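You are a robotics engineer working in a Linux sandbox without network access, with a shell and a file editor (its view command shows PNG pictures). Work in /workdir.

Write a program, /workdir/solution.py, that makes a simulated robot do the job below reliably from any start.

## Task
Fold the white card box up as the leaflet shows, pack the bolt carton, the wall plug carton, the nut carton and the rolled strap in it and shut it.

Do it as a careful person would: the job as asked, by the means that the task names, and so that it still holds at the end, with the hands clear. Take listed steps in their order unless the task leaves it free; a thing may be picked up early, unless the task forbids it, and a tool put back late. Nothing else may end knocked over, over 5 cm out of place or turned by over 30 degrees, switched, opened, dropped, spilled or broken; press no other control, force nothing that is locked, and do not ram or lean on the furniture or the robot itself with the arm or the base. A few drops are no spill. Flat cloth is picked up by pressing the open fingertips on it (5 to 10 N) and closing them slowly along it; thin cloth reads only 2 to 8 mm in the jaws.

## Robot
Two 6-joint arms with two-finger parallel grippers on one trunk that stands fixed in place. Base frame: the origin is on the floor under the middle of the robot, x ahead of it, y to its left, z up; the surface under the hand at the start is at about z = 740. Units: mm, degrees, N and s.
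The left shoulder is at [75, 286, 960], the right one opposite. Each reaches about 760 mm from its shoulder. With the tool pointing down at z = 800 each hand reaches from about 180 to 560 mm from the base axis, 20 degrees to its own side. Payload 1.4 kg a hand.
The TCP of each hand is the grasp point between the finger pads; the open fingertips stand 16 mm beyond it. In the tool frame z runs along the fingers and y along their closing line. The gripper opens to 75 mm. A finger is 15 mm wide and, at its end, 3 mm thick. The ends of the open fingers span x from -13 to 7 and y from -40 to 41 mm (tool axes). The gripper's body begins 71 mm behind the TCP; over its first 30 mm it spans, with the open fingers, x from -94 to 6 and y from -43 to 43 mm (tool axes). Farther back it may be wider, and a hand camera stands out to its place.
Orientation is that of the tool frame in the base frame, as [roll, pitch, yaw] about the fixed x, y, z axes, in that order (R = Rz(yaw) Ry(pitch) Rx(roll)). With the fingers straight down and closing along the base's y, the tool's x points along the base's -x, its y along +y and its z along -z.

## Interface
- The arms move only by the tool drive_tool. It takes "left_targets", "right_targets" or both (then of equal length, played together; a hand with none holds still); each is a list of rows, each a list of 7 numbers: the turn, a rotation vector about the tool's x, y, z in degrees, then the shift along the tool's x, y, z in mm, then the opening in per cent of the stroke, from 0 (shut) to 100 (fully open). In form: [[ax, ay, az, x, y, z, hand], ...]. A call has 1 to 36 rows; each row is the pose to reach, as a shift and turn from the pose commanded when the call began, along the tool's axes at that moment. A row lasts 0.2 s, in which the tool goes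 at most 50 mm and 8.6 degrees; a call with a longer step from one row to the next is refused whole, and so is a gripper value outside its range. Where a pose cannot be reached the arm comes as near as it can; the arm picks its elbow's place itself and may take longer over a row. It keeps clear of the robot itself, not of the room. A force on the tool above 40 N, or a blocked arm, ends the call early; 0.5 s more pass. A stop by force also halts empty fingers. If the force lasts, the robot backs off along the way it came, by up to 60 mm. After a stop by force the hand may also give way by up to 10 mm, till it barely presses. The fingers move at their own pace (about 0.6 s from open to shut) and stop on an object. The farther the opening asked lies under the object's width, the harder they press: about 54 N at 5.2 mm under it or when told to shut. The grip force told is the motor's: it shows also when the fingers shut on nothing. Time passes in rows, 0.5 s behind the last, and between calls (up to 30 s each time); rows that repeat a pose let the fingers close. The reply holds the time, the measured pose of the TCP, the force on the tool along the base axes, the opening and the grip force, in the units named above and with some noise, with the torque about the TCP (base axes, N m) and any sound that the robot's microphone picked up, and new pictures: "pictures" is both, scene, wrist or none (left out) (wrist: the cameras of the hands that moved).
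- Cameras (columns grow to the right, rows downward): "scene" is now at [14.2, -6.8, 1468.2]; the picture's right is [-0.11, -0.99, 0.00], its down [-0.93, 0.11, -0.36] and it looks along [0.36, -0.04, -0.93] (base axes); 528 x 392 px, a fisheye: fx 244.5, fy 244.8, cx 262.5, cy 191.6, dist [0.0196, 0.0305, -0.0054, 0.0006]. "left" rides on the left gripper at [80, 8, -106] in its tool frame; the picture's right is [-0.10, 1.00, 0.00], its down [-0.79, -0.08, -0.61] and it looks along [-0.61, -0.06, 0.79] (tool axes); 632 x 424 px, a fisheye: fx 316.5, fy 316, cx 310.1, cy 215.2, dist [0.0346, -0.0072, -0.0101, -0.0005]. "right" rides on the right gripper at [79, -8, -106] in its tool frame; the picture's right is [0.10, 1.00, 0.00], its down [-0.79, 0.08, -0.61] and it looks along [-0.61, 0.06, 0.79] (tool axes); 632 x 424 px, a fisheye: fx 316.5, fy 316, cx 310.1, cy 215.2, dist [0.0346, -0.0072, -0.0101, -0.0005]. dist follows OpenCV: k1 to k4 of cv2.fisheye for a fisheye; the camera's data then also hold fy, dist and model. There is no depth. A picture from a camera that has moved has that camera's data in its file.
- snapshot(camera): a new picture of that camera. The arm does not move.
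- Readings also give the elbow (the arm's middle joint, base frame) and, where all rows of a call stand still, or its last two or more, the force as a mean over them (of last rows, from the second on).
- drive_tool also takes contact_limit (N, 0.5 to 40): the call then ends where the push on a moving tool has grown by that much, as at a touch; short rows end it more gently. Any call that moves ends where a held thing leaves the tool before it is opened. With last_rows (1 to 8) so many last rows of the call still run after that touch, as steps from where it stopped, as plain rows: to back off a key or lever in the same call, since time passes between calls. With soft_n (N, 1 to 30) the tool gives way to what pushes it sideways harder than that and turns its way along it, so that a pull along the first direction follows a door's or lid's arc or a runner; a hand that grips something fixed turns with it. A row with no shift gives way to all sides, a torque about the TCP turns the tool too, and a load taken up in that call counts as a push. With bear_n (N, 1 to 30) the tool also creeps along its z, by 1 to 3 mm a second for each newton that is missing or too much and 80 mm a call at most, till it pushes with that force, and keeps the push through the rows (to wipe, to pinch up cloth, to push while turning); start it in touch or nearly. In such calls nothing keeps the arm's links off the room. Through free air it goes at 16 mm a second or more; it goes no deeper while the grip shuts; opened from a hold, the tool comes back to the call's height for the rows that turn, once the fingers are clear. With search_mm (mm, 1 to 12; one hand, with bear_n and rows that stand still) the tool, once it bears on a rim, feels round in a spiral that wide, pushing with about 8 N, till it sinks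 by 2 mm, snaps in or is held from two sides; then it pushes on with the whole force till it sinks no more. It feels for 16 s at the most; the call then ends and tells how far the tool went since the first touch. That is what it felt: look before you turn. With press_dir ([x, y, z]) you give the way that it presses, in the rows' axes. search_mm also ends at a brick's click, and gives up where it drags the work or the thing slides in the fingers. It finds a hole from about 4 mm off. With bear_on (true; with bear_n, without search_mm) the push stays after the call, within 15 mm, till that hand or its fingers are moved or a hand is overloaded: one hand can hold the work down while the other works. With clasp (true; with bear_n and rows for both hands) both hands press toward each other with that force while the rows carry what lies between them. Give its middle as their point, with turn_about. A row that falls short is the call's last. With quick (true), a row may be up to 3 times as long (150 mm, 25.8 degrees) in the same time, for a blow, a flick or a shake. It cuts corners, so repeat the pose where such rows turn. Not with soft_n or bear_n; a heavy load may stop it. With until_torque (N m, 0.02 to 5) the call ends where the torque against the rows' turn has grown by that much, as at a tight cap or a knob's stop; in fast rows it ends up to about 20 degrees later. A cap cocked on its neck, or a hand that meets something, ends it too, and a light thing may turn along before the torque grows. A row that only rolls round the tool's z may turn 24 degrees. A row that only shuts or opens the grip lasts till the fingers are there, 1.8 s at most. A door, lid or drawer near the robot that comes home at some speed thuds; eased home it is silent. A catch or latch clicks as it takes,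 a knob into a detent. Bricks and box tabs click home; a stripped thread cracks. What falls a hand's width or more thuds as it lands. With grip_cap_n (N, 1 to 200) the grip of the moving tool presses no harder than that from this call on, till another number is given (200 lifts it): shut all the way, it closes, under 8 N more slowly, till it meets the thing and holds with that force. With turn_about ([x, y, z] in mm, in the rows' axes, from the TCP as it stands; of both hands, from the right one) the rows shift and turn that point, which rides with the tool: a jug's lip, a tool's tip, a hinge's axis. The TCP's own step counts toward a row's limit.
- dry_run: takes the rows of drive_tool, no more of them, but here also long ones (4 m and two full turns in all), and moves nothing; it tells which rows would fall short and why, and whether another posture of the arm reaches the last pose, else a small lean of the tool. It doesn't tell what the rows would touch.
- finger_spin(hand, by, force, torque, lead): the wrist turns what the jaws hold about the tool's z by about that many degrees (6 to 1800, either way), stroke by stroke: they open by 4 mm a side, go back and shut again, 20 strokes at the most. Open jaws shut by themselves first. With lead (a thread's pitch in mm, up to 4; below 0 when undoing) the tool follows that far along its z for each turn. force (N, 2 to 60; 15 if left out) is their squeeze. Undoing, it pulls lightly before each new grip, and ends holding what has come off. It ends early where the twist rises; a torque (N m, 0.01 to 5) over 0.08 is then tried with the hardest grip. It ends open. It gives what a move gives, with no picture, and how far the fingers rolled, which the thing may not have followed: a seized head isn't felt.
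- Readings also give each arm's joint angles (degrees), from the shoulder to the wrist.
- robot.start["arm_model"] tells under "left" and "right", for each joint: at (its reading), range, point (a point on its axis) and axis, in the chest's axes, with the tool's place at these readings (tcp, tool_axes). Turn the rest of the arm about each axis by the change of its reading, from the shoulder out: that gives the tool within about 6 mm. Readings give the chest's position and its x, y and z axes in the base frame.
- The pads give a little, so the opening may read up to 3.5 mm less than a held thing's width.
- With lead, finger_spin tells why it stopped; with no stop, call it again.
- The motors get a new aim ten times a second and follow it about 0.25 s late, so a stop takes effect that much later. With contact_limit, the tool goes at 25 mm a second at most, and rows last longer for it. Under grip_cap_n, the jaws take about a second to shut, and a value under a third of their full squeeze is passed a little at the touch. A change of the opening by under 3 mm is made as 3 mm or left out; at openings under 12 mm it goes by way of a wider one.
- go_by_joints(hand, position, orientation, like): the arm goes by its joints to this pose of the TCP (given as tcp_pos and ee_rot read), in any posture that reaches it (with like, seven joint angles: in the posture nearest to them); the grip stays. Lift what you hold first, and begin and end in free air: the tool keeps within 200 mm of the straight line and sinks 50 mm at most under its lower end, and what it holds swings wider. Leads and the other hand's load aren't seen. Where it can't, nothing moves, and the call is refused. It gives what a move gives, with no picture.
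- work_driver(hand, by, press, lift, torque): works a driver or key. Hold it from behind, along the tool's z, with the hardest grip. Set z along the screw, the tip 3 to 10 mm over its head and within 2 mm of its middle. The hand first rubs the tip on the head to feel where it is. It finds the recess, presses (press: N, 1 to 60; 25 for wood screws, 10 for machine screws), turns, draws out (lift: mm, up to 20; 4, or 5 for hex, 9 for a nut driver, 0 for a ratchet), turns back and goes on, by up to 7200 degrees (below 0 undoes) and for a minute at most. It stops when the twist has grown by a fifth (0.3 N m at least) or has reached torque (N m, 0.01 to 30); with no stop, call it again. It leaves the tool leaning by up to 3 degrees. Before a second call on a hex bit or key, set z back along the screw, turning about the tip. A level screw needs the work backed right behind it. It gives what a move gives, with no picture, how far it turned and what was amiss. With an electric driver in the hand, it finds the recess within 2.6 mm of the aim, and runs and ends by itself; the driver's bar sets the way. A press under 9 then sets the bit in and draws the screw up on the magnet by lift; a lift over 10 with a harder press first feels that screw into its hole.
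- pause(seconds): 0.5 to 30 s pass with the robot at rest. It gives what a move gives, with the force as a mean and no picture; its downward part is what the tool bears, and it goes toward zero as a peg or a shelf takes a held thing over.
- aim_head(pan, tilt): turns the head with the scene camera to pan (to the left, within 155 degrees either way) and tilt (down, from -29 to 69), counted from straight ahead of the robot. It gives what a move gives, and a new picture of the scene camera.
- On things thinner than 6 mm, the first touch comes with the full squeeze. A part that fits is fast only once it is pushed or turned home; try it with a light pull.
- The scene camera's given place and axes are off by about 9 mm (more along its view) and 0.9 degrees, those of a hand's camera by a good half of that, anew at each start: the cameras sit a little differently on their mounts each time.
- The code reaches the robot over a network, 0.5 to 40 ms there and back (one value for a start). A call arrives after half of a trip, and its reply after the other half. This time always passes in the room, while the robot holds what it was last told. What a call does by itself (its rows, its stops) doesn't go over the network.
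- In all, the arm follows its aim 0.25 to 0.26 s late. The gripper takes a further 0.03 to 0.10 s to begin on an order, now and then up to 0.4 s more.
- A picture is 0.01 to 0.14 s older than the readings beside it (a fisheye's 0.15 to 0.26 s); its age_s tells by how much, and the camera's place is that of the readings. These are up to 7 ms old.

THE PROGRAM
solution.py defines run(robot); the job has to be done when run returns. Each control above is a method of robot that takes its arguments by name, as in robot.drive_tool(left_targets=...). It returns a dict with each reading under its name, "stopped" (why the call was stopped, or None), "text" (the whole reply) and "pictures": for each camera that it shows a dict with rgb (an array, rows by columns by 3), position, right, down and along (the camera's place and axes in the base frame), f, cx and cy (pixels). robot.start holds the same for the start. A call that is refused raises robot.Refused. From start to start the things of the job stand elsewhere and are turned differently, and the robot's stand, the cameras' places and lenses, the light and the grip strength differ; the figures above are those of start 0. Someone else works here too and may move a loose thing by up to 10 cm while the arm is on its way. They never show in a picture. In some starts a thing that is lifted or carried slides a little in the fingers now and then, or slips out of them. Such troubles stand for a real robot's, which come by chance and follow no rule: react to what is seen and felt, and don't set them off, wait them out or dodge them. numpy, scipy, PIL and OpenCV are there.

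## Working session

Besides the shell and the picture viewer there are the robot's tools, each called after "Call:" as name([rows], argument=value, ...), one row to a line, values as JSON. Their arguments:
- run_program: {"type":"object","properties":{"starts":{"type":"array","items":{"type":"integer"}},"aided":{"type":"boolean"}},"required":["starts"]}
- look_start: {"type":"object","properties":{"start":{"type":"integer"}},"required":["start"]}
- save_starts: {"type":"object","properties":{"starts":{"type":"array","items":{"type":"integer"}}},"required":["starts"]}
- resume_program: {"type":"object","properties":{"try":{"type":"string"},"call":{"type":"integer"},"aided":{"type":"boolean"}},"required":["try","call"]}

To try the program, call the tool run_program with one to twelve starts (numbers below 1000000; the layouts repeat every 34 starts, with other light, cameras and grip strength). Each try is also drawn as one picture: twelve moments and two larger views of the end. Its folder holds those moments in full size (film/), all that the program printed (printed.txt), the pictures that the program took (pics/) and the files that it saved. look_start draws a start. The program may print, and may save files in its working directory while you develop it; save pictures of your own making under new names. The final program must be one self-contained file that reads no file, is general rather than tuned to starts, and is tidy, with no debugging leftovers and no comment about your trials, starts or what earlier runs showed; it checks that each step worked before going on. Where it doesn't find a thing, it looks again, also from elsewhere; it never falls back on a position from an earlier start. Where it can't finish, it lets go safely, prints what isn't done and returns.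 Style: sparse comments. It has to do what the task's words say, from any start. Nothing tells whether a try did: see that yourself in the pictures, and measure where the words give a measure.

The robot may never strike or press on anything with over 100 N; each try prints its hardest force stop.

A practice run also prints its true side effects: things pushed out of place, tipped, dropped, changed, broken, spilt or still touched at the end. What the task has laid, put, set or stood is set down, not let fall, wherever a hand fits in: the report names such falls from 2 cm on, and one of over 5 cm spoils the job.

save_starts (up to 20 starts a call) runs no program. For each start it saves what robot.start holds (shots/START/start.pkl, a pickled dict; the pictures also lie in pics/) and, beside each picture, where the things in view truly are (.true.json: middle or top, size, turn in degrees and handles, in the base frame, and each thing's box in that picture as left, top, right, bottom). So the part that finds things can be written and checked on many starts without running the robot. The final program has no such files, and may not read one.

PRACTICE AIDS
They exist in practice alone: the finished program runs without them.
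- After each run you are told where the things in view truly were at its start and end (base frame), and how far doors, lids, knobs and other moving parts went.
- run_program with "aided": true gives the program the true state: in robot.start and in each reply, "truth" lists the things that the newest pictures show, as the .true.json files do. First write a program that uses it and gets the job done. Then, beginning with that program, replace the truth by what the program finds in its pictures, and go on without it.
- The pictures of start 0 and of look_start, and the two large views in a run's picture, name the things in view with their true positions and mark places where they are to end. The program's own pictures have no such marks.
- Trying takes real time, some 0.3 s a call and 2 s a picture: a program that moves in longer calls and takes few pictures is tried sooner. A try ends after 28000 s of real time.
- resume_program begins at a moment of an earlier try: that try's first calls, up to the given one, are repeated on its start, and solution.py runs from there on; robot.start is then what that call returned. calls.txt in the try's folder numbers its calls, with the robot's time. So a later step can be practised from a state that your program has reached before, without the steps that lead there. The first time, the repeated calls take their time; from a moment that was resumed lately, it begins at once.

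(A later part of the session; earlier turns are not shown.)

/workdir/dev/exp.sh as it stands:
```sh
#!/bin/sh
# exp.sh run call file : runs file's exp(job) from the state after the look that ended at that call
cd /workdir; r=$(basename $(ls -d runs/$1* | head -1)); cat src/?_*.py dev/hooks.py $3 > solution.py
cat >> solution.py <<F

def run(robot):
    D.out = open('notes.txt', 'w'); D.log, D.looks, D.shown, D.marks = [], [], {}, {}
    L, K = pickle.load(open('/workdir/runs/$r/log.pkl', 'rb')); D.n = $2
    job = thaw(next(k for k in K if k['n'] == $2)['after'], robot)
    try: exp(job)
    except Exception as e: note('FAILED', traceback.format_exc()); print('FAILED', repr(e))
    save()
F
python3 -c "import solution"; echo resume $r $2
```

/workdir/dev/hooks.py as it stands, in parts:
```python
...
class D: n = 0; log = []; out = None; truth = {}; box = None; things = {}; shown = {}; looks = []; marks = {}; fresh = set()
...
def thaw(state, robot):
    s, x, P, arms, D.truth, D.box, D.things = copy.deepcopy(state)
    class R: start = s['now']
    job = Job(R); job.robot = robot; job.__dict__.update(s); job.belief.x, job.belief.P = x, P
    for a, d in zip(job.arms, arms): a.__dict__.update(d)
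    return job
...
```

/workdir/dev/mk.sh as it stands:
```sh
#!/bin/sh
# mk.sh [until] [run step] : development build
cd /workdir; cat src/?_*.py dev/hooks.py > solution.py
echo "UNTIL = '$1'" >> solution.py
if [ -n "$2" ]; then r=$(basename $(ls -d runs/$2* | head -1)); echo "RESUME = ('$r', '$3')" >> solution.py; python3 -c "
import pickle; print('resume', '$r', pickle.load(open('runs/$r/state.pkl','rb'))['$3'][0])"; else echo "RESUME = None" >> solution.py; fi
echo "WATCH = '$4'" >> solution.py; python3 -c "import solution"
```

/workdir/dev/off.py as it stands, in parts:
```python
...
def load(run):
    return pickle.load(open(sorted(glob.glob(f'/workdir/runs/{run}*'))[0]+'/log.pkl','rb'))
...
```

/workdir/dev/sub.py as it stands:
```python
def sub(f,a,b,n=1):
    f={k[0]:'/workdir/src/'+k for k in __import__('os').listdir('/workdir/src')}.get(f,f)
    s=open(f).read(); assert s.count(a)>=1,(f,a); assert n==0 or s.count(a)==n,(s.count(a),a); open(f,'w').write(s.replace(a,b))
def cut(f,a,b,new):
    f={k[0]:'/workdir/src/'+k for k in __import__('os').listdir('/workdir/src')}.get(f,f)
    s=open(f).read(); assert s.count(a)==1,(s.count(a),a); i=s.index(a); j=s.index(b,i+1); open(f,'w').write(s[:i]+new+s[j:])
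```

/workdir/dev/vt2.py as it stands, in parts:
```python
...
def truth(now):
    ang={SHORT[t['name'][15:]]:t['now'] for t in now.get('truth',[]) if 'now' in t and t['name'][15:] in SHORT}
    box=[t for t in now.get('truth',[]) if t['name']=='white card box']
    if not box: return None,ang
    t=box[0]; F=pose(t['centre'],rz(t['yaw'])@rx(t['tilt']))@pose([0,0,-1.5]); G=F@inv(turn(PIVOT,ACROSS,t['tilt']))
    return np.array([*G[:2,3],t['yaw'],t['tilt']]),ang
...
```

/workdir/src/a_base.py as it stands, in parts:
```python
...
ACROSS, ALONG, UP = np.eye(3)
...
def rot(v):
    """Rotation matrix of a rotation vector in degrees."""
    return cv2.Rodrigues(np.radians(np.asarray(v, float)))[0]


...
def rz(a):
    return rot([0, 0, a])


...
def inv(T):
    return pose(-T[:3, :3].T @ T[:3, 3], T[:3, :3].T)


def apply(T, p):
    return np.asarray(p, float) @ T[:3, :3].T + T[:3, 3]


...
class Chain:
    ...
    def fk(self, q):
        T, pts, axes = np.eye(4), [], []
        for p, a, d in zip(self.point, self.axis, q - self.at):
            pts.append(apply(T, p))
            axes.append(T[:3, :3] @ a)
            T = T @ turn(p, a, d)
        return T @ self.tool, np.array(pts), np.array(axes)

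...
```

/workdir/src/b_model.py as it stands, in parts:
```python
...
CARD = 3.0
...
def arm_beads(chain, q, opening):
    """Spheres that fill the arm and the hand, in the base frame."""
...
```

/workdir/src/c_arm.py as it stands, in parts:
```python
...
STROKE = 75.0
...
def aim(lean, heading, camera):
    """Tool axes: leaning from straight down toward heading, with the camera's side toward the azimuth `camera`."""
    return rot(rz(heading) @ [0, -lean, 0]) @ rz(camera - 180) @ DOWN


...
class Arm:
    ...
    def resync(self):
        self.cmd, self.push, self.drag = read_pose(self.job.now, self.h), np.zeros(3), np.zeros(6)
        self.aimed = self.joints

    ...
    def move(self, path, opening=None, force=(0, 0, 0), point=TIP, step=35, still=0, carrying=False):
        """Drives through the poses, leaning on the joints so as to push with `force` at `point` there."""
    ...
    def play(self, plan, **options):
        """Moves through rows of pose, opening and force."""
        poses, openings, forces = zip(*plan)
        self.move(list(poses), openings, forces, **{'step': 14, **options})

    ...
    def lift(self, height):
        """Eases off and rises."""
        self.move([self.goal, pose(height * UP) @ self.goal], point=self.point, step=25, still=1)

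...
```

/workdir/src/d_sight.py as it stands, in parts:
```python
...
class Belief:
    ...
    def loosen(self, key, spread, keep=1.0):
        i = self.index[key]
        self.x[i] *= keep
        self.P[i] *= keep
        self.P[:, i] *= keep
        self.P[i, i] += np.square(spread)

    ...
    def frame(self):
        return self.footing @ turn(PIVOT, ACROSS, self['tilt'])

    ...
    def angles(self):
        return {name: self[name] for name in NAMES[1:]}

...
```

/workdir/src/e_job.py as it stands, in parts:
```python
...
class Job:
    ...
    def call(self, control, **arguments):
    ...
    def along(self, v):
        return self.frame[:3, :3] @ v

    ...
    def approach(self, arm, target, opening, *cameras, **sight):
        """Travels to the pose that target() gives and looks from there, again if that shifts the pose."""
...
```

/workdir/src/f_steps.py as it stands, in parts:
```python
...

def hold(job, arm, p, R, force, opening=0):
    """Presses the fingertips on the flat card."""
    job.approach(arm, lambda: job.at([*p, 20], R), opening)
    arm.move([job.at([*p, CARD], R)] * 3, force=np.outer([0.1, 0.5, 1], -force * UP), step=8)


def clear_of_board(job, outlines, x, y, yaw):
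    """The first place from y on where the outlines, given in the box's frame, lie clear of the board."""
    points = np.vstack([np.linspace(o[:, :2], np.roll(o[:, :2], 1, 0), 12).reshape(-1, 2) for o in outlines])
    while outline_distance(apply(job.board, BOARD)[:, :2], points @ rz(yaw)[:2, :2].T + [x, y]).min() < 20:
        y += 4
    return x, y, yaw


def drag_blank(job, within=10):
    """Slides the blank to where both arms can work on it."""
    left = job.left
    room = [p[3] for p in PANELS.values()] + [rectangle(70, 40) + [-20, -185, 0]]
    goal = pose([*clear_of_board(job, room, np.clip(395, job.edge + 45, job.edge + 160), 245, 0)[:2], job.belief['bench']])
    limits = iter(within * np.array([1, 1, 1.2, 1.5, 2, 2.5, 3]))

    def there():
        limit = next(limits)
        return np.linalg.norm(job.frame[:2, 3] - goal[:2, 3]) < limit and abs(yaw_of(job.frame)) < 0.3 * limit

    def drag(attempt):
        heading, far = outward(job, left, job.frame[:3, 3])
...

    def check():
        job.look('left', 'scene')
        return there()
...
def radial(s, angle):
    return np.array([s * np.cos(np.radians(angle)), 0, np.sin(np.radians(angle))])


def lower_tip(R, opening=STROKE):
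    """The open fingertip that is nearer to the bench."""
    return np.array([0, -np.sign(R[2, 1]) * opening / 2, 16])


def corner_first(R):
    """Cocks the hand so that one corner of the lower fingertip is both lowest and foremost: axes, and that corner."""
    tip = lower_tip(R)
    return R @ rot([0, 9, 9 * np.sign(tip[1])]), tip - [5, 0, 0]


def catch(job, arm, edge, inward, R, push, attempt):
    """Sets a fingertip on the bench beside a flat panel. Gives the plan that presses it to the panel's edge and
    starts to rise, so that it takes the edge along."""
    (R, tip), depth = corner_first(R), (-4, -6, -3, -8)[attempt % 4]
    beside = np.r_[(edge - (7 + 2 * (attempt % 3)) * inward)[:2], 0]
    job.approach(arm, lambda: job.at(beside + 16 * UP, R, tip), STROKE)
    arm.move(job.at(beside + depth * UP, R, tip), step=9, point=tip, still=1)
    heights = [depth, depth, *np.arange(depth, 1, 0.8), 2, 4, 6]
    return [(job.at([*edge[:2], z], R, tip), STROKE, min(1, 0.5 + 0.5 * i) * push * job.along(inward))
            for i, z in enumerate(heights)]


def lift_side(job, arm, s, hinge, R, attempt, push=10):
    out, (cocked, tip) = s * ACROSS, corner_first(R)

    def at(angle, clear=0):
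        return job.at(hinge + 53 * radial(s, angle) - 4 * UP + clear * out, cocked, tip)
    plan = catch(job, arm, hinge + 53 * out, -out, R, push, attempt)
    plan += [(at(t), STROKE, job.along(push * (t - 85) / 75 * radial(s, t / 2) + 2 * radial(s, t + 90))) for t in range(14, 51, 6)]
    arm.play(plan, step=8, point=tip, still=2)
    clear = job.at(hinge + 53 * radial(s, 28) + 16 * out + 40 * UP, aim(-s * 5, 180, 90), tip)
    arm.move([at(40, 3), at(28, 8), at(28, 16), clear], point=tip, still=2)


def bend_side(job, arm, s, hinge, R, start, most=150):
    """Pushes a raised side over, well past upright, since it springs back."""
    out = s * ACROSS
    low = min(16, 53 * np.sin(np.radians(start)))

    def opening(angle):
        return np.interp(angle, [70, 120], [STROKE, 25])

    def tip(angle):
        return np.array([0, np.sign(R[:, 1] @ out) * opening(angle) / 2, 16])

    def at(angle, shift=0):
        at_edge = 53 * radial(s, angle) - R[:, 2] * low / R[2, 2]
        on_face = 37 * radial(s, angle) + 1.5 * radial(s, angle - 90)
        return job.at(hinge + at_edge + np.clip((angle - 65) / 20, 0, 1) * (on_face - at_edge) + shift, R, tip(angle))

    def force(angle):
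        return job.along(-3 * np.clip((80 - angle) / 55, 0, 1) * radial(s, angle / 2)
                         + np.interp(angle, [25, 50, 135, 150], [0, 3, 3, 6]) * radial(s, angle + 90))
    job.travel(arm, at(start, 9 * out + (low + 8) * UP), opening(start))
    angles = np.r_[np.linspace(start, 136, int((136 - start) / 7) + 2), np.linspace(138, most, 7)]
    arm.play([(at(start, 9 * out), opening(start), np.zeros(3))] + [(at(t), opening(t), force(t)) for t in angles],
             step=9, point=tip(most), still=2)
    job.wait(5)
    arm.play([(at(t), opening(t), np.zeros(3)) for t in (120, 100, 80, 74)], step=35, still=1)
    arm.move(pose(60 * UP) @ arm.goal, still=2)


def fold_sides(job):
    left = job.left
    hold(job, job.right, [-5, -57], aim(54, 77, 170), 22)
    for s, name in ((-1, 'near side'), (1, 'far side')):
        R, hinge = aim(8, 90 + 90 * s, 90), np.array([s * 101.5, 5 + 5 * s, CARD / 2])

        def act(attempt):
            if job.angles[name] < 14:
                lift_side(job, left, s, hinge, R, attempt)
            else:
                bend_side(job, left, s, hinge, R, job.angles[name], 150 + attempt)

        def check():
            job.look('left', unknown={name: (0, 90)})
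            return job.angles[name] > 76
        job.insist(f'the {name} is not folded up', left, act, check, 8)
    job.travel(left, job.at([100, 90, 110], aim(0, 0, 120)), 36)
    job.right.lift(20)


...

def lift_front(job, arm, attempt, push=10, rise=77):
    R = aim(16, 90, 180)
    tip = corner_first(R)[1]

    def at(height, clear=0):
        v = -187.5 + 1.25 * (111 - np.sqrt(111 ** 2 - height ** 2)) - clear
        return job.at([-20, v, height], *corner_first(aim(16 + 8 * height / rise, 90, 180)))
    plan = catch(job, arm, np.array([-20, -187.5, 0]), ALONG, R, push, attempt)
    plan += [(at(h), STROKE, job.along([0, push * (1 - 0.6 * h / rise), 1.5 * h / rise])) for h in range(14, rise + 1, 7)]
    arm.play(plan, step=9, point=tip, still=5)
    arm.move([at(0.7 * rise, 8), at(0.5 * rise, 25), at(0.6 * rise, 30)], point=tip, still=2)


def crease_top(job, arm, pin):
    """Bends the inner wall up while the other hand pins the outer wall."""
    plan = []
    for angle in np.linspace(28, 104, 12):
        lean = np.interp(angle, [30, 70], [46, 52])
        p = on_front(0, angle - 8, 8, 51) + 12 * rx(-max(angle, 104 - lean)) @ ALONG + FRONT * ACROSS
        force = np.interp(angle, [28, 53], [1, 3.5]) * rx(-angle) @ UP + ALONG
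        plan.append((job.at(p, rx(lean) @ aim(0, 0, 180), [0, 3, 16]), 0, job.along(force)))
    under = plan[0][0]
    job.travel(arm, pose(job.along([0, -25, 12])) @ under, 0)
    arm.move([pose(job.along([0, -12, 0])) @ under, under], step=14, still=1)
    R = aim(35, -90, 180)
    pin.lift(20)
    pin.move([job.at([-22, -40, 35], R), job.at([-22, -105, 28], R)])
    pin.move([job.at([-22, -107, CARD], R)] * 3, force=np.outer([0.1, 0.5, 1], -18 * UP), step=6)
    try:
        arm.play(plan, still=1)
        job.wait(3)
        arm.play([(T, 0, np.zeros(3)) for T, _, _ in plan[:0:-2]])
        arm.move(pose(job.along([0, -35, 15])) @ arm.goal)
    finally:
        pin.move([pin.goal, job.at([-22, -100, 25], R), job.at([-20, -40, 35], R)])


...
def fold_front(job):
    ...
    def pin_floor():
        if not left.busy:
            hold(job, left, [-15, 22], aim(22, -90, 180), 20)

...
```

Call:
resume_program(try="066_start8", call=88, aided=true)

```text
start 8: the program ran to its end; ended at 223 s after 55 calls; force stops 0; side effects: fittings box is still touched; picture: runs/073_start8/film.png
truly, at the start (base frame, mm): white card box middle [430.0, 139.0, 741.0], turned 2.0 degrees; bolt carton middle [522.0, -155.0, 763.0], turned 106.0 degrees; white card box inside top [430.0, 141.0, 743.0], turned 2.0 degrees; wall plug carton middle [586.0, -115.0, 763.0], turned 106.0 degrees; nut carton middle [669.0, -143.0, 763.0], turned 106.0 degrees; rolled strap middle [707.0, -54.0, 763.0], turned 106.0 degrees; wax tin lid middle [420.0, -460.0, 746.0], turned -90.0 degrees; wax pad middle [380.0, -388.0, 750.0], turned -90.0 degrees; white card box left side middle [302.0, 134.0, 741.0], turned to -0.0 degrees (shut 90.0, open 0.0); white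 card box left back ear middle [298.0, 236.0, 741.0], turned to 0.0 degrees (shut 90.0, open 0.0); white card box left front ear middle [306.0, 31.0, 741.0], turned to -0.0 degrees (shut 90.0, open 0.0); wax tin middle [420.0, -315.0, 761.0], turned -90.0 degrees; white card box back wall middle [426.0, 242.0, 741.0], turned to -0.0 degrees (shut 90.0, open 0.0); white card box front wall middle [434.0, 36.0, 741.0], turned to -0.0 degrees (shut 90.0, open 0.0); white card box wall top middle [436.0, 6.0, 741.0], turned to -0.0 degrees (shut 90.0, open 0.0); white card box left lid wing middle [305.0, 339.0, 741.0], turned to 0.0 degrees (shut 90.0, open 0.0)
truly, at the end (base frame, mm): white card box middle [392.0, 254.0, 741.0], turned 3.0 degrees; bolt carton middle [522.0, -155.0, 763.0], turned 106.0 degrees; white card box inside top [392.0, 256.0, 743.0], turned 3.0 degrees; wall plug carton middle [586.0, -115.0, 763.0], turned 106.0 degrees; nut carton middle [669.0, -143.0, 763.0], turned 106.0 degrees; rolled strap middle [707.0, -54.0, 763.0], turned 106.0 degrees; white card box front wall middle [398.0, 151.0, 742.0], turned to 0.1 degrees (shut 90.0, open 0.0); white card box right side middle [519.0, 262.0, 749.0], turned to 16.3 degrees (shut 90.0, open 0.0); white card box wall top middle [400.0, 121.0, 742.0], turned to -0.1 degrees (shut 90.0, open 0.0); white card box inner wall middle [402.0, 92.0, 742.0], turned to -0.0 degrees (shut 90.0, open 0.0); white card box right back ear middle [513.0, 364.0, 749.0], turned to 0.2 degrees (shut 90.0, open 0.0); white card box left front ear middle [293.0, 146.0, 768.0], turned to 0.3 degrees (shut 90.0, open 0.0); white card box left side middle [287.0, 248.0, 768.0], turned to 81.9 degrees (shut 90.0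, open 0.0); white card box right front ear middle [525.0, 160.0, 749.0], turned to 0.1 degrees (shut 90.0, open 0.0); white card box back wall middle [386.0, 357.0, 741.0], turned to 0.0 degrees (shut 90.0, open 0.0); white card box right lid wing middle [497.0, 465.0, 742.0], turned to 0.1 degrees (shut 90.0, open 0.0)
truly, parts that move: white card box left side turns from 90 (shut) to 0 (open) degrees: -0 at the start, -0 to 81.9 on the way, 81.9 at the end; white card box left back ear turns from 90 (shut) to 0 (open) degrees: 0 at the start, 0 to 0.3 on the way, 0.3 at the end; white card box left front ear turns from 90 (shut) to 0 (open) degrees: -0 at the start, -0 to 0.3 on the way, 0.3 at the end; white card box back wall turns from 90 (shut) to 0 (open) degrees: -0 at the start, -0 to -0 on the way, 0 at the end; white card box front wall turns from 90 (shut) to 0 (open) degrees: -0 at the start, -0 to 0.1 on the way, 0.1 at the end; white card box wall top turns from 90 (shut) to 0 (open) degrees: -0 at the start, -0.1 to -0 on the way, -0.1 at the end; white card box left lid wing turns from 90 (shut) to 0 (open) degrees: 0 at the start, 0 to 0 on the way, -0 at the end; white card box inner wall turns from 90 (shut) to 0 (open) degrees: -0 at the start, -0 to -0 on the way, -0 at the end
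8 -20 16
    tilted [136.1  13.9   5.3] [-2.   0.1  0.8] 0.0
    yawed [131.1  10.3   4.9] [ 3.5 -0.8  1.6] 0.0
    up [124.4  10.2  10.3] [ 2.2 -0.1  0.3] 0.0
    after [167.3  11.    9.8] [-4.5 -0.6  0.4] 0.0
8 -14 16
    tilted [131.3  12.3   6.4] [-0.1 -0.3  1. ] 0.3
    yawed [130.8  10.7   4.2] [4.  0.4 0.5] -0.0
    up [124.   11.6  10.8] [-0.4 -0.1 -0.2] 0.0
    after [170.2  12.2   9.4] [-4.7 -0.6  0.7] 0.0
9 -20 18
    tilted [157.3  10.4   5.1] [ 1.7 -1.1  0.3] 1.4
    yawed [158.7   7.9   4.9] [ 8.3 -0.6 -1.4] 1.4
    up [122.8  12.2  14.9] [ 2.4 -0.1 -0.9] 0.0
    after [168.9  11.7  10. ] [-4.7 -0.1  0.4] 0.0
7 -20 18
    tilted [140.6  12.9   6.7] [-2.2  0.3  2.6] -0.0
    yawed [137.5  10.4   5.4] [4.1 0.8 3.8] -0.0
    up [125.6  12.1  14.5] [ 3.3  0.7 -1. ] 0.0
    after [169.4  11.    9.4] [-4.1 -0.4 -0.3] 0.0
8 -20 50
    tilted [157.5   9.6   5.7] [ 2.1 -0.8 -0.1] 1.4
    yawed [159.    8.2   5.2] [ 8.  -0.3 -0.6] 0.9
    up [143.7  11.   38.8] [ 8.3  1.3 -0.8] 41.6
    after [164.4  11.9  24. ] [ 1.3 -1.1  0.3] 16.3
```

```bash
cd /workdir; cat > /tmp/x.py <<'E'
def exp(job):
    arm, s = job.left, 1
    R0, hinge, out = aim(8, 180, 90), np.array([101.5, 10, CARD / 2]), ACROSS
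    for push, roll, yaw0, yaw1, h in ((10, -20, 18, -10, 7), (10, -20, 25, -10, 7), (10, -26, 18, -10, 8), (10, -14, 18, -10, 7), (10, -20, 18, -20, 7), (10, -20, 12, -10, 7), (10, -20, 18, -10, 7), (8, -20, 18, -10, 7)):
        y = lower_tip(R0)[1]; A = np.array([-5, y, 16]); top = 18
        def R(tilt, yaw): return rz(-yaw * np.sign(y)) @ R0 @ rot([0, tilt, 0])
        job.belief.loosen('far side', 2)
        edge = np.array([154.5, 10, 0]); beside = edge + 7 * out
        job.approach(arm, lambda: job.at(beside + 16 * UP, R(6, yaw0), A), STROKE)
        arm.move(job.at(beside - 4 * UP, R(6, yaw0), A), step=9, point=A, still=1)
        def row(z, tilt, yaw, f=1, lift=0): return job.at(edge + z * UP, R(tilt, yaw), A), STROKE, job.along(-f * push * out + lift * UP)
        log = []
        def st(tag):
            job.call('snapshot', camera='left'); log.append(f"{tag} {apply(inv(job.frame) @ arm.tool, A)[::2]} {D.truth['far side']}")
        arm.play([row(-4, 6, yaw0, 0.5), row(-4, 6, yaw0)] + [row(z, 6, yaw0, 1, max(0, z / 3)) for z in np.arange(-4, h + .1, 1)], step=8, point=A, still=1); st('raised')
        arm.play([row(h, roll, yaw0, 1, 2.3)], step=8, point=A, still=1); st('tilted')
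        arm.play([row(h, roll, yaw1, 1, 2.3)], step=8, point=A, still=1); st('yawed')
        def at(angle, clear=0): return job.at(hinge + 53 * radial(s, angle) - 1.5 * UP + clear * out, R(roll, yaw1), A)
        arm.play([(at(t), STROKE, job.along(-7 * radial(s, t / 2) + min(t / 3, 4.5) * radial(s, t + 90))) for t in np.arange(10, top + 1, 4)], step=8, point=A, still=2); st('up')
        arm.move([at(max(10, top - 10), 8), at(max(10, top - 22), 16)], point=A, still=2); st('after')
        print(push, roll, yaw0, yaw1, h, *log)
E
sh dev/exp.sh 066_start8 88 /tmp/x.py
```

```text
resume 066_start8 88
```

Call:
resume_program(try="066_start8", call=88, aided=true)

```text
start 8: the program ran to its end; ended at 285 s after 104 calls; force stops 0; side effects: fittings box is still touched; picture: runs/074_start8/film.png
truly, at the start (base frame, mm): white card box middle [430.0, 139.0, 741.0], turned 2.0 degrees; bolt carton middle [522.0, -155.0, 763.0], turned 106.0 degrees; white card box inside top [430.0, 141.0, 743.0], turned 2.0 degrees; wall plug carton middle [586.0, -115.0, 763.0], turned 106.0 degrees; nut carton middle [669.0, -143.0, 763.0], turned 106.0 degrees; rolled strap middle [707.0, -54.0, 763.0], turned 106.0 degrees; wax tin lid middle [420.0, -460.0, 746.0], turned -90.0 degrees; wax pad middle [380.0, -388.0, 750.0], turned -90.0 degrees; white card box left side middle [302.0, 134.0, 741.0], turned to -0.0 degrees (shut 90.0, open 0.0); white card box left back ear middle [298.0, 236.0, 741.0], turned to 0.0 degrees (shut 90.0, open 0.0); white card box left front ear middle [306.0, 31.0, 741.0], turned to -0.0 degrees (shut 90.0, open 0.0); wax tin middle [420.0, -315.0, 761.0], turned -90.0 degrees; white card box back wall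 middle [426.0, 242.0, 741.0], turned to -0.0 degrees (shut 90.0, open 0.0); white card box front wall middle [434.0, 36.0, 741.0], turned to -0.0 degrees (shut 90.0, open 0.0); white card box wall top middle [436.0, 6.0, 741.0], turned to -0.0 degrees (shut 90.0, open 0.0); white card box left lid wing middle [305.0, 339.0, 741.0], turned to 0.0 degrees (shut 90.0, open 0.0)
truly, at the end (base frame, mm): white card box middle [391.0, 255.0, 741.0], turned 4.0 degrees; bolt carton middle [522.0, -155.0, 763.0], turned 106.0 degrees; white card box inside top [391.0, 257.0, 743.0], turned 4.0 degrees; wall plug carton middle [586.0, -115.0, 763.0], turned 106.0 degrees; nut carton middle [669.0, -143.0, 763.0], turned 106.0 degrees; rolled strap middle [707.0, -54.0, 763.0], turned 106.0 degrees; white card box right side middle [519.0, 263.0, 741.0], turned to 0.0 degrees (shut 90.0, open 0.0); white card box front wall middle [398.0, 152.0, 742.0], turned to 0.1 degrees (shut 90.0, open 0.0); white card box wall top middle [400.0, 122.0, 742.0], turned to -0.1 degrees (shut 90.0, open 0.0); white card box inner wall middle [402.0, 93.0, 742.0], turned to -0.0 degrees (shut 90.0, open 0.0); white card box right back ear middle [512.0, 366.0, 742.0], turned to 0.2 degrees (shut 90.0, open 0.0); white card box left front ear middle [293.0, 145.0, 768.0], turned to 0.3 degrees (shut 90.0, open 0.0); white card box right front ear middle [526.0, 161.0, 742.0], turned to 0.1 degrees (shut 90.0, open 0.0); white card box left side middle [286.0, 248.0, 768.0], turned to 81.8 degrees (shut 90.0, open 0.0); white card box back wall middle [384.0, 358.0, 741.0], turned to 0.0 degrees (shut 90.0, open 0.0); white card box right lid wing middle [495.0, 467.0, 742.0], turned to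 0.1 degrees (shut 90.0, open 0.0)
truly, parts that move: white card box left side turns from 90 (shut) to 0 (open) degrees: -0 at the start, -0 to 81.9 on the way, 81.8 at the end; white card box left back ear turns from 90 (shut) to 0 (open) degrees: 0 at the start, 0 to 0.3 on the way, 0.3 at the end; white card box left front ear turns from 90 (shut) to 0 (open) degrees: -0 at the start, -0 to 0.3 on the way, 0.3 at the end; white card box back wall turns from 90 (shut) to 0 (open) degrees: -0 at the start, -0 to -0 on the way, 0 at the end; white card box front wall turns from 90 (shut) to 0 (open) degrees: -0 at the start, -0 to 0.1 on the way, 0.1 at the end; white card box wall top turns from 90 (shut) to 0 (open) degrees: -0 at the start, -0.1 to -0 on the way, -0.1 at the end; white card box left lid wing turns from 90 (shut) to 0 (open) degrees: 0 at the start, 0 to 0 on the way, -0 at the end; white card box inner wall turns from 90 (shut) to 0 (open) degrees: -0 at the start, -0 to -0 on the way, -0 at the end
10 -20 18 -10 7 raised [158.1   7. ] 9.2 tilted [124.7   6.8] 0.0 yawed [118.1   4.5] 0.0 up [123.8  13.5] 0.0 after [168.8   9.5] 0.0
10 -20 25 -10 7 raised [157.2   8.6] 10.3 tilted [134.    6.5] 0.0 yawed [119.8   4.5] 0.0 up [123.5  13.3] 0.0 after [168.    8.4] 0.0
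10 -26 18 -10 8 raised [157.1   8.1] 9.1 tilted [135.3   6.4] 0.0 yawed [120.5   5.8] 0.0 up [124.2  14.1] 0.0 after [168.3   8.6] 0.0
10 -14 18 -10 7 raised [157.    8.2] 9.4 tilted [124.7   6.6] 0.0 yawed [120.9   4.2] 0.0 up [123.5  13.5] 0.0 after [170.5  10.5] 0.0
10 -20 18 -20 7 raised [157.1   8.6] 10.1 tilted [125.6   6.9] 0.0 yawed [123.    4.6] 0.0 up [123.2  13.2] 0.0 after [167.4   9. ] 0.0
10 -20 12 -10 7 raised [157.4   7. ] 8.3 tilted [125.6   6.5] 0.0 yawed [122.7   5.6] 0.0 up [123.3  14.1] 0.0 after [169.3   8.2] 0.0
10 -20 18 -10 7 raised [157.2   7.7] 8.6 tilted [126.    5.9] 0.0 yawed [123.2   5.5] 0.0 up [124.4  14.5] 0.0 after [169.1   7.7] 0.0
8 -20 18 -10 7 raised [155.8   7.4] 8.7 tilted [130.9   6.6] 0.0 yawed [127.8   4.9] 0.0 up [124.4  13.4] 0.0 after [166.8   8.6] 0.0
```

```bash
cd /workdir; python3 - <<'E'
s=open('/tmp/x.py').read()
s=s.replace("A = np.array([-5, y, 16])","A = np.array([7, y, 16])").replace("rz(-yaw * np.sign(y)) @ R0 @ rot([0, tilt, 0])","rz(yaw * np.sign(y)) @ R0 @ rot([0, -tilt, 0])").replace("101.5, 10,","101.5, 35,").replace("154.5, 10,","154.5, 35,")
s=s.replace("((10, -20, 18, -10, 7), (10, -20, 25, -10, 7), (10, -26, 18, -10, 8), (10, -14, 18, -10, 7), (10, -20, 18, -20, 7), (10, -20, 12, -10, 7), (10, -20, 18, -10, 7), (8, -20, 18, -10, 7))","((10, -20, 18, -10, 5), (10, -20, 12, -10, 5), (10, -14, 18, -10, 5), (10, -14, 12, -10, 6), (10, -20, 25, -10, 6), (8, -20, 18, -10, 5))")
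open('/tmp/x.py','w').write(s)
E
sh dev/exp.sh 066_start8 88 /tmp/x.py
```

```text
resume 066_start8 88
```

Call:
resume_program(try="066_start8", call=88, aided=true)

```text
start 8: the program ran to its end; ended at 171 s after 5 calls; force stops 0; side effects: fittings box is still touched; fittings box right side is still touched; picture: runs/075_start8/film.png
truly, at the start (base frame, mm): white card box middle [430.0, 139.0, 741.0], turned 2.0 degrees; bolt carton middle [522.0, -155.0, 763.0], turned 106.0 degrees; white card box inside top [430.0, 141.0, 743.0], turned 2.0 degrees; wall plug carton middle [586.0, -115.0, 763.0], turned 106.0 degrees; nut carton middle [669.0, -143.0, 763.0], turned 106.0 degrees; rolled strap middle [707.0, -54.0, 763.0], turned 106.0 degrees; wax tin lid middle [420.0, -460.0, 746.0], turned -90.0 degrees; wax pad middle [380.0, -388.0, 750.0], turned -90.0 degrees; white card box left side middle [302.0, 134.0, 741.0], turned to -0.0 degrees (shut 90.0, open 0.0); white card box left back ear middle [298.0, 236.0, 741.0], turned to 0.0 degrees (shut 90.0, open 0.0); white card box left front ear middle [306.0, 31.0, 741.0], turned to -0.0 degrees (shut 90.0, open 0.0); wax tin middle [420.0, -315.0, 761.0], turned -90.0 degrees; white card box back wall middle [426.0, 242.0, 741.0], turned to -0.0 degrees (shut 90.0, open 0.0); white card box front wall middle [434.0, 36.0, 741.0], turned to -0.0 degrees (shut 90.0, open 0.0); white card box wall top middle [436.0, 6.0, 741.0], turned to -0.0 degrees (shut 90.0, open 0.0); white card box left lid wing middle [305.0, 339.0, 741.0], turned to 0.0 degrees (shut 90.0, open 0.0)
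truly, at the end (base frame, mm): white card box middle [395.0, 253.0, 741.0], turned 2.0 degrees; white card box inside top [395.0, 254.0, 743.0], turned 2.0 degrees; wall plug carton middle [586.0, -115.0, 763.0], turned 106.0 degrees; nut carton middle [669.0, -143.0, 763.0], turned 106.0 degrees; rolled strap middle [707.0, -54.0, 763.0], turned 106.0 degrees; white card box right side middle [523.0, 256.0, 745.0], turned to 6.9 degrees (shut 90.0, open 0.0); white card box front wall middle [398.0, 149.0, 742.0], turned to 0.1 degrees (shut 90.0, open 0.0); white card box wall top middle [399.0, 119.0, 742.0], turned to -0.1 degrees (shut 90.0, open 0.0); white card box right back ear middle [520.0, 359.0, 745.0], turned to 0.2 degrees (shut 90.0, open 0.0); white card box inner wall middle [400.0, 90.0, 742.0], turned to -0.0 degrees (shut 90.0, open 0.0); white card box left front ear middle [293.0, 147.0, 768.0], turned to 0.3 degrees (shut 90.0, open 0.0); white card box left side middle [290.0, 249.0, 768.0], turned to 81.9 degrees (shut 90.0, open 0.0); white card box right front ear middle [526.0, 154.0, 745.0], turned to 0.2 degrees (shut 90.0, open 0.0); white card box back wall middle [392.0, 356.0, 741.0], turned to 0.0 degrees (shut 90.0, open 0.0); white card box right lid wing middle [506.0, 460.0, 742.0], turned to 0.1 degrees (shut 90.0, open 0.0); white card box left back ear middle [287.0, 352.0, 768.0], turned to 0.3 degrees (shut 90.0, open 0.0)
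truly, parts that move: white card box left side turns from 90 (shut) to 0 (open) degrees: -0 at the start, -0 to 81.9 on the way, 81.9 at the end; white card box left back ear turns from 90 (shut) to 0 (open) degrees: 0 at the start, 0 to 0.3 on the way, 0.3 at the end; white card box left front ear turns from 90 (shut) to 0 (open) degrees: -0 at the start, -0 to 0.3 on the way, 0.3 at the end; white card box back wall turns from 90 (shut) to 0 (open) degrees: -0 at the start, -0 to -0 on the way, 0 at the end; white card box front wall turns from 90 (shut) to 0 (open) degrees: -0 at the start, -0 to 0.1 on the way, 0.1 at the end; white card box wall top turns from 90 (shut) to 0 (open) degrees: -0 at the start, -0.1 to -0 on the way, -0.1 at the end; white card box left lid wing turns from 90 (shut) to 0 (open) degrees: 0 at the start, 0 to 0 on the way, -0 at the end; white card box inner wall turns from 90 (shut) to 0 (open) degrees: -0 at the start, -0 to -0 on the way, -0 at the end
FAILED Failed('the left arm cannot reach [522. 254. 766.]')
```

```bash
cd /workdir; cat > /tmp/x.py <<'E'
def exp(job):
    arm, s, out = job.left, 1, ACROSS
    hinge = np.array([101.5, 10, CARD / 2]); edge = hinge + 53 * out
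    for lean, tilt, yaw, push in ((8, 0, 0, 7), (3, 0, 0, 7), (-2, 0, 0, 7), (-6, 0, 0, 7), (-12, 0, 0, 7), (14, 0, 0, 7), (8, -5, -7, 7), (0, -5, -7, 7), (0, 0, -15, 7), (8, 0, -15, 7), (8, 9, 9, 7)):
      try:
        R = aim(lean, 180, 90) @ rot([0, tilt, yaw]); tip = np.array([0 if not yaw else -5 if yaw > 0 else 7, 37.5, 16])
        if lean < 3: tip[1] = 27.5
        gap = 2 * tip[1]; far = 1
        def at(angle, clear=0): return job.at(hinge + 53 * radial(s, angle) - 1.5 * UP + clear * out, R, tip)
        job.belief.loosen('far side', 2)
        beside = np.r_[edge[:2] + [7, 0], 0]
        if lean < 3: gap, tip[1] = 0, -3
        job.approach(arm, lambda: job.at(beside + 16 * UP, R, tip), gap)
        arm.move(job.at(beside - 4 * UP, R, tip), step=9, point=tip, still=1)
        arm.play([(job.at([*edge[:2], z], R, tip), gap, min(1, 0.5 + 0.5 * i) * push * job.along(-out)) for i, z in enumerate([-4, -4, -4, -3, -2, -1, 0, 1])], step=8, point=tip)
        rows = []
        for t in (4, 7, 9, 11, 13, 15, 17, 19, 21):
            arm.move(at(t), force=job.along(-push * radial(s, t) + min(t / 3, 4) * radial(s, t + 90)), point=tip)
            F = job.frame[:3,:3].T @ arm.force; job.call('snapshot', camera='left'); a = D.truth['far side']
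            rows.append(f'{a:.1f}')
            if a < 1.5 or a > 15: break
        arm.move([at(max(10, t - 10), 8), at(10, 16)], point=tip, still=2)
        print((lean, tilt, yaw, push), *rows)
      except Failed as e: print((lean, tilt, yaw, push), e); arm.resync()
E
sh dev/exp.sh 066_start8 88 /tmp/x.py
```

```text
resume 066_start8 88
```

Call:
resume_program(try="066_start8", call=88, aided=true)

```text
start 8: the program ran to its end; ended at 276 s after 140 calls; force stops 0; side effects: fittings box is still touched; picture: runs/076_start8/film.png
truly, at the start (base frame, mm): white card box middle [430.0, 139.0, 741.0], turned 2.0 degrees; bolt carton middle [522.0, -155.0, 763.0], turned 106.0 degrees; white card box inside top [430.0, 141.0, 743.0], turned 2.0 degrees; wall plug carton middle [586.0, -115.0, 763.0], turned 106.0 degrees; nut carton middle [669.0, -143.0, 763.0], turned 106.0 degrees; rolled strap middle [707.0, -54.0, 763.0], turned 106.0 degrees; wax tin lid middle [420.0, -460.0, 746.0], turned -90.0 degrees; wax pad middle [380.0, -388.0, 750.0], turned -90.0 degrees; white card box left side middle [302.0, 134.0, 741.0], turned to -0.0 degrees (shut 90.0, open 0.0); white card box left back ear middle [298.0, 236.0, 741.0], turned to 0.0 degrees (shut 90.0, open 0.0); white card box left front ear middle [306.0, 31.0, 741.0], turned to -0.0 degrees (shut 90.0, open 0.0); wax tin middle [420.0, -315.0, 761.0], turned -90.0 degrees; white card box back wall middle [426.0, 242.0, 741.0], turned to -0.0 degrees (shut 90.0, open 0.0); white card box front wall middle [434.0, 36.0, 741.0], turned to -0.0 degrees (shut 90.0, open 0.0); white card box wall top middle [436.0, 6.0, 741.0], turned to -0.0 degrees (shut 90.0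, open 0.0); white card box left lid wing middle [305.0, 339.0, 741.0], turned to 0.0 degrees (shut 90.0, open 0.0)
truly, at the end (base frame, mm): white card box middle [393.0, 254.0, 741.0], turned 3.0 degrees; white card box inside top [393.0, 256.0, 743.0], turned 3.0 degrees; wall plug carton middle [586.0, -115.0, 763.0], turned 106.0 degrees; nut carton middle [669.0, -143.0, 763.0], turned 106.0 degrees; rolled strap middle [707.0, -54.0, 763.0], turned 106.0 degrees; white card box right side middle [521.0, 260.0, 742.0], turned to 0.6 degrees (shut 90.0, open 0.0); white card box front wall middle [398.0, 151.0, 742.0], turned to 0.1 degrees (shut 90.0, open 0.0); white card box wall top middle [399.0, 121.0, 742.0], turned to -0.1 degrees (shut 90.0, open 0.0); white card box right back ear middle [516.0, 362.0, 742.0], turned to 0.2 degrees (shut 90.0, open 0.0); white card box inner wall middle [401.0, 92.0, 742.0], turned to -0.0 degrees (shut 90.0, open 0.0); white card box left front ear middle [293.0, 147.0, 768.0], turned to 0.3 degrees (shut 90.0, open 0.0); white card box left side middle [288.0, 249.0, 768.0], turned to 81.8 degrees (shut 90.0, open 0.0); white card box right front ear middle [526.0, 157.0, 742.0], turned to 0.2 degrees (shut 90.0, open 0.0); white card box back wall middle [388.0, 357.0, 741.0], turned to 0.0 degrees (shut 90.0, open 0.0); white card box right lid wing middle [501.0, 464.0, 742.0], turned to 0.1 degrees (shut 90.0, open 0.0); white card box left back ear middle [283.0, 352.0, 768.0], turned to 0.3 degrees (shut 90.0, open 0.0)
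truly, parts that move: white card box left side turns from 90 (shut) to 0 (open) degrees: -0 at the start, -0 to 81.9 on the way, 81.8 at the end; white card box left back ear turns from 90 (shut) to 0 (open) degrees: 0 at the start, 0 to 0.3 on the way, 0.3 at the end; white card box left front ear turns from 90 (shut) to 0 (open) degrees: -0 at the start, -0 to 0.3 on the way, 0.3 at the end; white card box back wall turns from 90 (shut) to 0 (open) degrees: -0 at the start, -0 to -0 on the way, 0 at the end; white card box front wall turns from 90 (shut) to 0 (open) degrees: -0 at the start, -0 to 0.1 on the way, 0.1 at the end; white card box wall top turns from 90 (shut) to 0 (open) degrees: -0 at the start, -0.1 to -0 on the way, -0.1 at the end; white card box left lid wing turns from 90 (shut) to 0 (open) degrees: 0 at the start, 0 to 0 on the way, -0 at the end; white card box inner wall turns from 90 (shut) to 0 (open) degrees: -0 at the start, -0 to -0 on the way, -0 at the end
(8, 0, 0, 7) 5.4 7.7 0.0
(3, 0, 0, 7) 4.9 5.8 9.7 10.2 0.0
(-2, 0, 0, 7) 6.1 7.1 0.0
(-6, 0, 0, 7) 3.7 7.7 10.4 12.0 12.0 0.0
(-12, 0, 0, 7) 5.1 7.4 10.0 12.1 11.5 12.7 0.0
(14, 0, 0, 7) the left arm cannot reach [528. 251. 783.]
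(8, -5, -7, 7) 3.6 5.6 6.5 8.6 0.0
(0, -5, -7, 7) 2.9 3.8 0.6
(0, 0, -15, 7) 3.6 4.2 0.7
(8, 0, -15, 7) 0.9
(8, 9, 9, 7) 5.0 6.1 8.9 10.2 10.6 13.6 13.6 14.9 15.9
```

```bash
cd /workdir; grep '!!' runs/066_start10/notes.txt | head -7 | cut -c1-260; python3 dev/lg.py 066_start10 75 100 lr ns | cut -c1-200; cat > /tmp/t.py <<'E'
exec(open('/workdir/dev/off.py').read())
L,K=load('066_start10')
job=thaw(K[10]['after'],None); a=job.left; print(a.chain.lo,a.chain.hi, a.zero)
for l in L:
    if l['n'] in (77,79,83,85,89,91,95,97):
        q=np.array(l['now']['left_joint angles'])[a.chain.k]; b=arm_beads(a.chain,q,75)
        g=np.hypot(np.maximum(b[:,0]-160,0),np.maximum(b[:,2]-860,0))-b[:,3]; g[b[:,3]>=40]=99; i=g.argmin()
        T,p,ax=a.chain.fk(q)
        print(l['n'],q,g[i],b[i],'wrist',p[4],'sh',p[1], np.linalg.norm(p[4]-p[1]))
E
python3 /tmp/t.py
```

```text
[79]   !! catch<lift_side<fold_sides left hand out of reach, approached as far as the arm can: row 1 (row 1: the arm would meet the robot's body; short by 6.0 mm and 1.0 degrees)
[81]   !! lift_side<fold_sides left hand out of reach, approached as far as the arm can: row 3 (row 3: the arm would meet the robot's body; short by 4.0 mm and 0.0 degrees)
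[83]   !! travel<approach<catch left hand out of reach, approached as far as the arm can: row 6 (row 6: the arm would meet the robot's body; short by 15.0 mm and 7.0 degrees)
[85]   !! catch<lift_side<fold_sides left hand out of reach, approached as far as the arm can: row 1 (row 1: the arm would meet the robot's body; short by 21.0 mm and 7.0 degrees)
[87]   !! lift_side<fold_sides left hand out of reach, approached as far as the arm can: row 3 (row 3: the arm would meet the robot's body; short by 3.0 mm and 0.0 degrees)
[89]   !! travel<approach<catch left hand out of reach, approached as far as the arm can: row 6 (row 6: the arm would meet the robot's body; short by 10.0 mm and 5.0 degrees)
[91]   !! catch<lift_side<fold_sides left hand out of reach, approached as far as the arm can: row 1 (row 1: the arm would meet the robot's body; short by 17.0 mm and 6.0 degrees)
75 snaps view<approach<hold right ns=0
76 drive hold<fold_sides l: at[-67 291 168] err[-0 0 3] F[-0 0 -0] gap 36.1 r: at[-9 -52 9] err[-3 5 5] F[-3 -7 26] gap 0.0
77 drive travel<approach<catch l: at[-127 12 23] err[-1 1 0] F[0 -1 -2] gap 75.0 r: at[-9 -52 8] err[-4 4 4] F[-1 -7 25] gap 0.0
78 snaps view<approach<catch left ns=0
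79 drive catch<lift_side<fold_sides l: at[-126 15 21] err[-0 4 18] F[-1 1 0] gap 75.0 r: at[-9 -52 8] err[-4 4 4] F[-2 -6 25] gap 0.0
80 drive lift_side<fold_sides l: at[-81 4 48] err[18 -7 3] F[0 1 -2] gap 75.0 r: at[-9 -52 8] err[-4 4 4] F[-1 -7 23] gap 0.0
81 drive lift_side<fold_sides l: at[-124 11 26] err[-0 4 -37] F[0 -1 -1] gap 75.0 r: at[-9 -52 8] err[-4 4 4] F[-1 -6 23] gap 0.0
82 snaps view<check<fold_sides left ns=0
83 drive travel<approach<catch l: at[-130 8 35] err[-1 -2 13] F[-1 0 1] gap 75.0 r: at[-8 -51 8] err[-4 4 4] F[-1 -5 23] gap 0.0
84 snaps view<approach<catch left ns=0
85 drive catch<lift_side<fold_sides l: at[-132 7 34] err[-3 -3 33] F[1 0 1] gap 75.0 r: at[-10 -52 8] err[-4 4 4] F[-1 -6 23] gap 0.0
86 drive lift_side<fold_sides l: at[-81 9 50] err[18 -2 5] F[-1 -0 -1] gap 75.0 r: at[-8 -52 9] err[-2 5 5] F[-1 -4 23] gap 0.0
87 drive lift_side<fold_sides l: at[-126 14 28] err[-3 6 -36] F[1 -1 -2] gap 75.0 r: at[-8 -52 9] err[-2 5 5] F[0 -4 22] gap 0.0
88 snaps view<check<fold_sides left ns=1
89 drive travel<approach<catch l: at[-130 9 31] err[1 -1 9] F[0 0 1] gap 75.0 r: at[-7 -51 9] err[-2 5 5] F[1 -4 22] gap 0.0
90 snaps view<approach<catch left ns=1
91 drive catch<lift_side<fold_sides l: at[-134 8 31] err[-3 -2 28] F[-1 0 1] gap 75.0 r: at[-9 -52 9] err[-2 5 5] F[1 -4 23] gap 0.0
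92 drive lift_side<fold_sides l: at[-78 7 50] err[20 -4 5] F[-0 0 -1] gap 75.0 r: at[-8 -52 8] err[-2 5 4] F[0 -4 22] gap 0.0
93 drive lift_side<fold_sides l: at[-125 4 64] err[2 -1 1] F[0 -1 -1] gap 75.0 r: at[-8 -52 8] err[-2 5 4] F[0 -3 21] gap 0.0
94 snaps view<check<fold_sides left ns=5
95 drive travel<approach<catch l: at[-125 11 21] err[1 1 -1] F[0 0 1] gap 75.0 r: at[-9 -52 8] err[-2 5 4] F[-0 -4 21] gap 0.0
96 snaps view<approach<catch left ns=5
97 drive catch<lift_side<fold_sides l: at[-129 13 -3] err[-3 2 -1] F[-1 -0 3] gap 75.0 r: at[-9 -52 8] err[-2 5 4] F[-0 -2 21] gap 0.0
98 drive lift_side<fold_sides l: at[-96 14 47] err[3 3 3] F[-4 1 -3] gap 75.0 r: at[-8 -51 8] err[-1 5 4] F[-0 -4 21] gap 0.0
99 drive lift_side<fold_sides l: at[-124 4 64] err[3 -1 1] F[-0 -0 -1] gap 75.0 r: at[-8 -52 8] err[-0 5 4] F[0 -3 22] gap 0.0
100 snaps view<check<fold_sides left ns=25
[-148.  -88.    2.  -88.    2. -118.] [173. 118. 175.  88. 178. 118.] [-1.5 -0.  -0.2  0.5 -1.5 -6. ]
77 [ 40.5  10.5 149.   20.6 103.5 -32.9] 7.056722607611675 [178.1 207.4 829.5  11. ] wrist [249.7 138.  937. ] sh [ 75.1 287.  960. ] 230.6542615531927
79 [ 40.3  11.2 149.1  20.  103.4 -32.9] 6.959413620549498 [178.  208.  827.1  11. ] wrist [250.2 138.6 934.3] sh [ 75.2 287.1 960. ] 230.92361640218235
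83 [ 37.7   7.3 146.5  27.3  97.1 -38.2] 8.097390867959177 [179.1 207.7 848.6  11. ] wrist [260.6 144.9 953.8] sh [ 75.8 287.8 960. ] 233.73274464635958
85 [ 37.9   7.7 146.8  26.3  97.8 -37.8] 8.704488811199752 [179.7 207.7 846.   11. ] wrist [260.  144.3 951.8] sh [ 75.7 287.7 960. ] 233.63854112583414
89 [ 38.5   8.4 147.3  25.3  98.7 -37. ] 7.18653607595445 [178.2 207.9 842.4  11. ] wrist [257.4 143.  947.9] sh [ 75.6 287.6 960. ] 232.6170063765629
91 [ 38.5   8.4 147.3  24.9  99.  -36.7] 8.385552677658467 [179.4 207.3 841.9  11. ] wrist [257.8 142.6 948.2] sh [ 75.6 287.6 960. ] 233.12275018774932
95 [ 39.7  11.8 148.4  20.  103.6 -33.6] 11.04742850877875 [182.  208.  826.9  11. ] wrist [254.4 138.6 934.1] sh [ 75.3 287.2 960. ] 234.13580022638675
97 [ 40.1  18.3 149.3  13.2 103.7 -33. ] 9.341848834319507 [180.3 207.5 803.4  11. ] wrist [253.2 137.3 909.7] sh [ 75.2 287.1 960. ] 237.9668919965785
```

```bash
cd /workdir; python3 - <<'E'
exec(open('dev/sub.py').read())
cut('f','def hold(job','def clear_of_board','''def hold(job, arm, p, R, force, opening=0, against=(0, 0, 0)):
    """Presses the fingertips on the flat card, braced against a push that is to come."""
    if arm.busy:
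        arm.lift(20)
    job.approach(arm, lambda: job.at([*p, 20], R), opening)
    forces = [-k * force * UP for k in (0.1, 0.5, 1)] + [job.along(against) - force * UP]
    arm.move([job.at([*p, CARD], R)] * 4, force=forces, step=8)


''')
sub('f','np.clip(395, job.edge + 45, job.edge + 160)','max(386, job.edge + 45)')
cut('f','def corner_first','def bend_side','''def catch(job, arm, edge, inward, R, push, attempt):
    """Sets a fingertip on the bench beside a flat panel. Gives the plan that presses it to the panel's edge and
    starts to rise, so that friction takes the edge along."""
    tip, depth = lower_tip(R), (-4, -6, -3, -8)[attempt % 4]
    beside = np.r_[(edge - (7 + 2 * (attempt % 3)) * inward)[:2], 0]
    job.approach(arm, lambda: job.at(beside + 16 * UP, R, tip), STROKE)
    arm.move(job.at(beside + depth * UP, R, tip), step=9, point=tip, still=1)
    rows = [(depth, f) for f in (3, 6, 9)] + [(z, np.interp(z, [0, 6], [10, push])) for z in np.r_[depth:3, 4, 6]]
    return [(job.at([*edge[:2], z], R, tip), STROKE, job.along(f * inward + max(z, 0) / 4 * UP)) for z, f in rows]


def lift_side(job, arm, s, hinge, attempt):
    out, R, push = s * ACROSS, aim(6, 90 + 90 * s, 90), 16 + min(attempt, 3)
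    tip = lower_tip(R)

    def at(angle, clear=0):
        return job.at(hinge + 53 * radial(s, angle) - 2 * UP + clear * out, R, tip)

    def force(angle):
        return job.along(min(angle / 2.6, 5) * radial(s, angle + 90) - np.interp(angle, [28, 48], [push, 8]) * radial(s, 0.8 * angle))
    plan = catch(job, arm, hinge + 53 * out, -out, R, push, attempt)
    arm.play(plan + [(at(t), STROKE, force(t)) for t in range(10, 47, 3)], step=8, point=tip, still=2)
    clear = job.at(hinge + 53 * radial(s, 28) + 12 * out + 40 * UP, aim(-s * 5, 180, 90), tip)
    arm.move([at(40, 3), at(28, 8), at(28, 12), clear], point=tip, still=2)


''')
sub('f','''def bend_side(job, arm, s, hinge, R, start, most=150):
    """Pushes a raised side over, well past upright, since it springs back."""
    out = s * ACROSS
''','''def bend_side(job, arm, s, hinge, start, most):
    """Pushes a raised side over, well past upright, since it springs back."""
    out, R = s * ACROSS, aim(8, 90 + 90 * s, 90)
''')
cut('f','def fold_sides','        def check','''def fold_sides(job):
    left, right = job.arms
    for s, name in ((-1, 'near side'), (1, 'far side')):
        hinge, R = np.array([s * 101.5, 5 + 5 * s, CARD / 2]), aim(54, 77, 170)

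        def act(attempt):
            if job.angles[name] < 14:
                hold(job, right, [-12, 0] if s > 0 else [5, -50], R, 27, against=7 * s * ACROSS)
                lift_side(job, left, s, hinge, attempt)
            else:
                hold(job, right, [-5, -57], R, 22)
                bend_side(job, left, s, hinge, job.angles[name], 150 + attempt)

''')
sub('f','''aim(0, 0, 120)), 36)
    job.right.lift(20)''','''aim(0, 0, 120)), 36)
    right.lift(20)''')
cut('f','def lift_front','def crease_top','''def lift_front(job, arm, attempt, push=14, rise=77):
    R = aim(16, 90, 180)
    tip = lower_tip(R)

    def at(height, clear=0):
        v = -187.5 + 1.25 * (111 - np.sqrt(111 ** 2 - height ** 2)) - clear
        return job.at([-20, v, height], aim(16 + 8 * height / rise, 90, 180), tip)
    plan = catch(job, arm, np.array([-20, -187.5, 0]), ALONG, R, push, attempt)
    plan += [(at(h), STROKE, job.along([0, np.interp(h, [40, rise], [push, 6]), np.interp(h, [10, rise], [2, 0])]))
             for h in range(14, rise + 1, 7)]
    arm.play(plan, step=9, point=tip, still=5)
    arm.move([at(0.7 * rise, 8), at(0.5 * rise, 25), at(0.6 * rise, 30)], point=tip, still=2)


''')
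sub('f',"hold(job, left, [-15, 22], aim(22, -90, 180), 20)","hold(job, left, [-15, 22], aim(22, -90, 180), 23, against=-4 * ALONG)")
E
grep -n corner_first src/*; sh dev/mk.sh; python3 dev/fake.py 1 10 27 9
```

```text
layout 1 310.0: all steps done
   hold<fold_sides right block=-2
   lift_side<fold_sides left gap=4
   lift<hold<fold_sides right gap=5
   travel<approach<hold right gap=5
   hold<fold_ears right block=-12
   pull<carry<pack right block=-3
layout 10 210.0: all steps done
   travel<approach<catch left block=-18
   catch<lift_side<fold_sides left block=-22
   lift_side<fold_sides left gap=4 block=-11
   lift<hold<fold_sides right gap=6
   travel<approach<hold right gap=6
   travel<bend_side<fold_sides left block=-6
   bend_side<fold_sides left block=-23
   hold<fold_ears right block=-12
layout 27 360.0: all steps done
   lift_side<fold_sides left gap=4
   lift<hold<fold_sides right gap=5
   travel<approach<hold right gap=5
   pull<carry<pack right block=-4
layout 9 260.0: all steps done
   lift_side<fold_sides left gap=4
   lift<hold<fold_sides right gap=6
   travel<approach<hold right gap=6
   hold<fold_ears right block=-12
```

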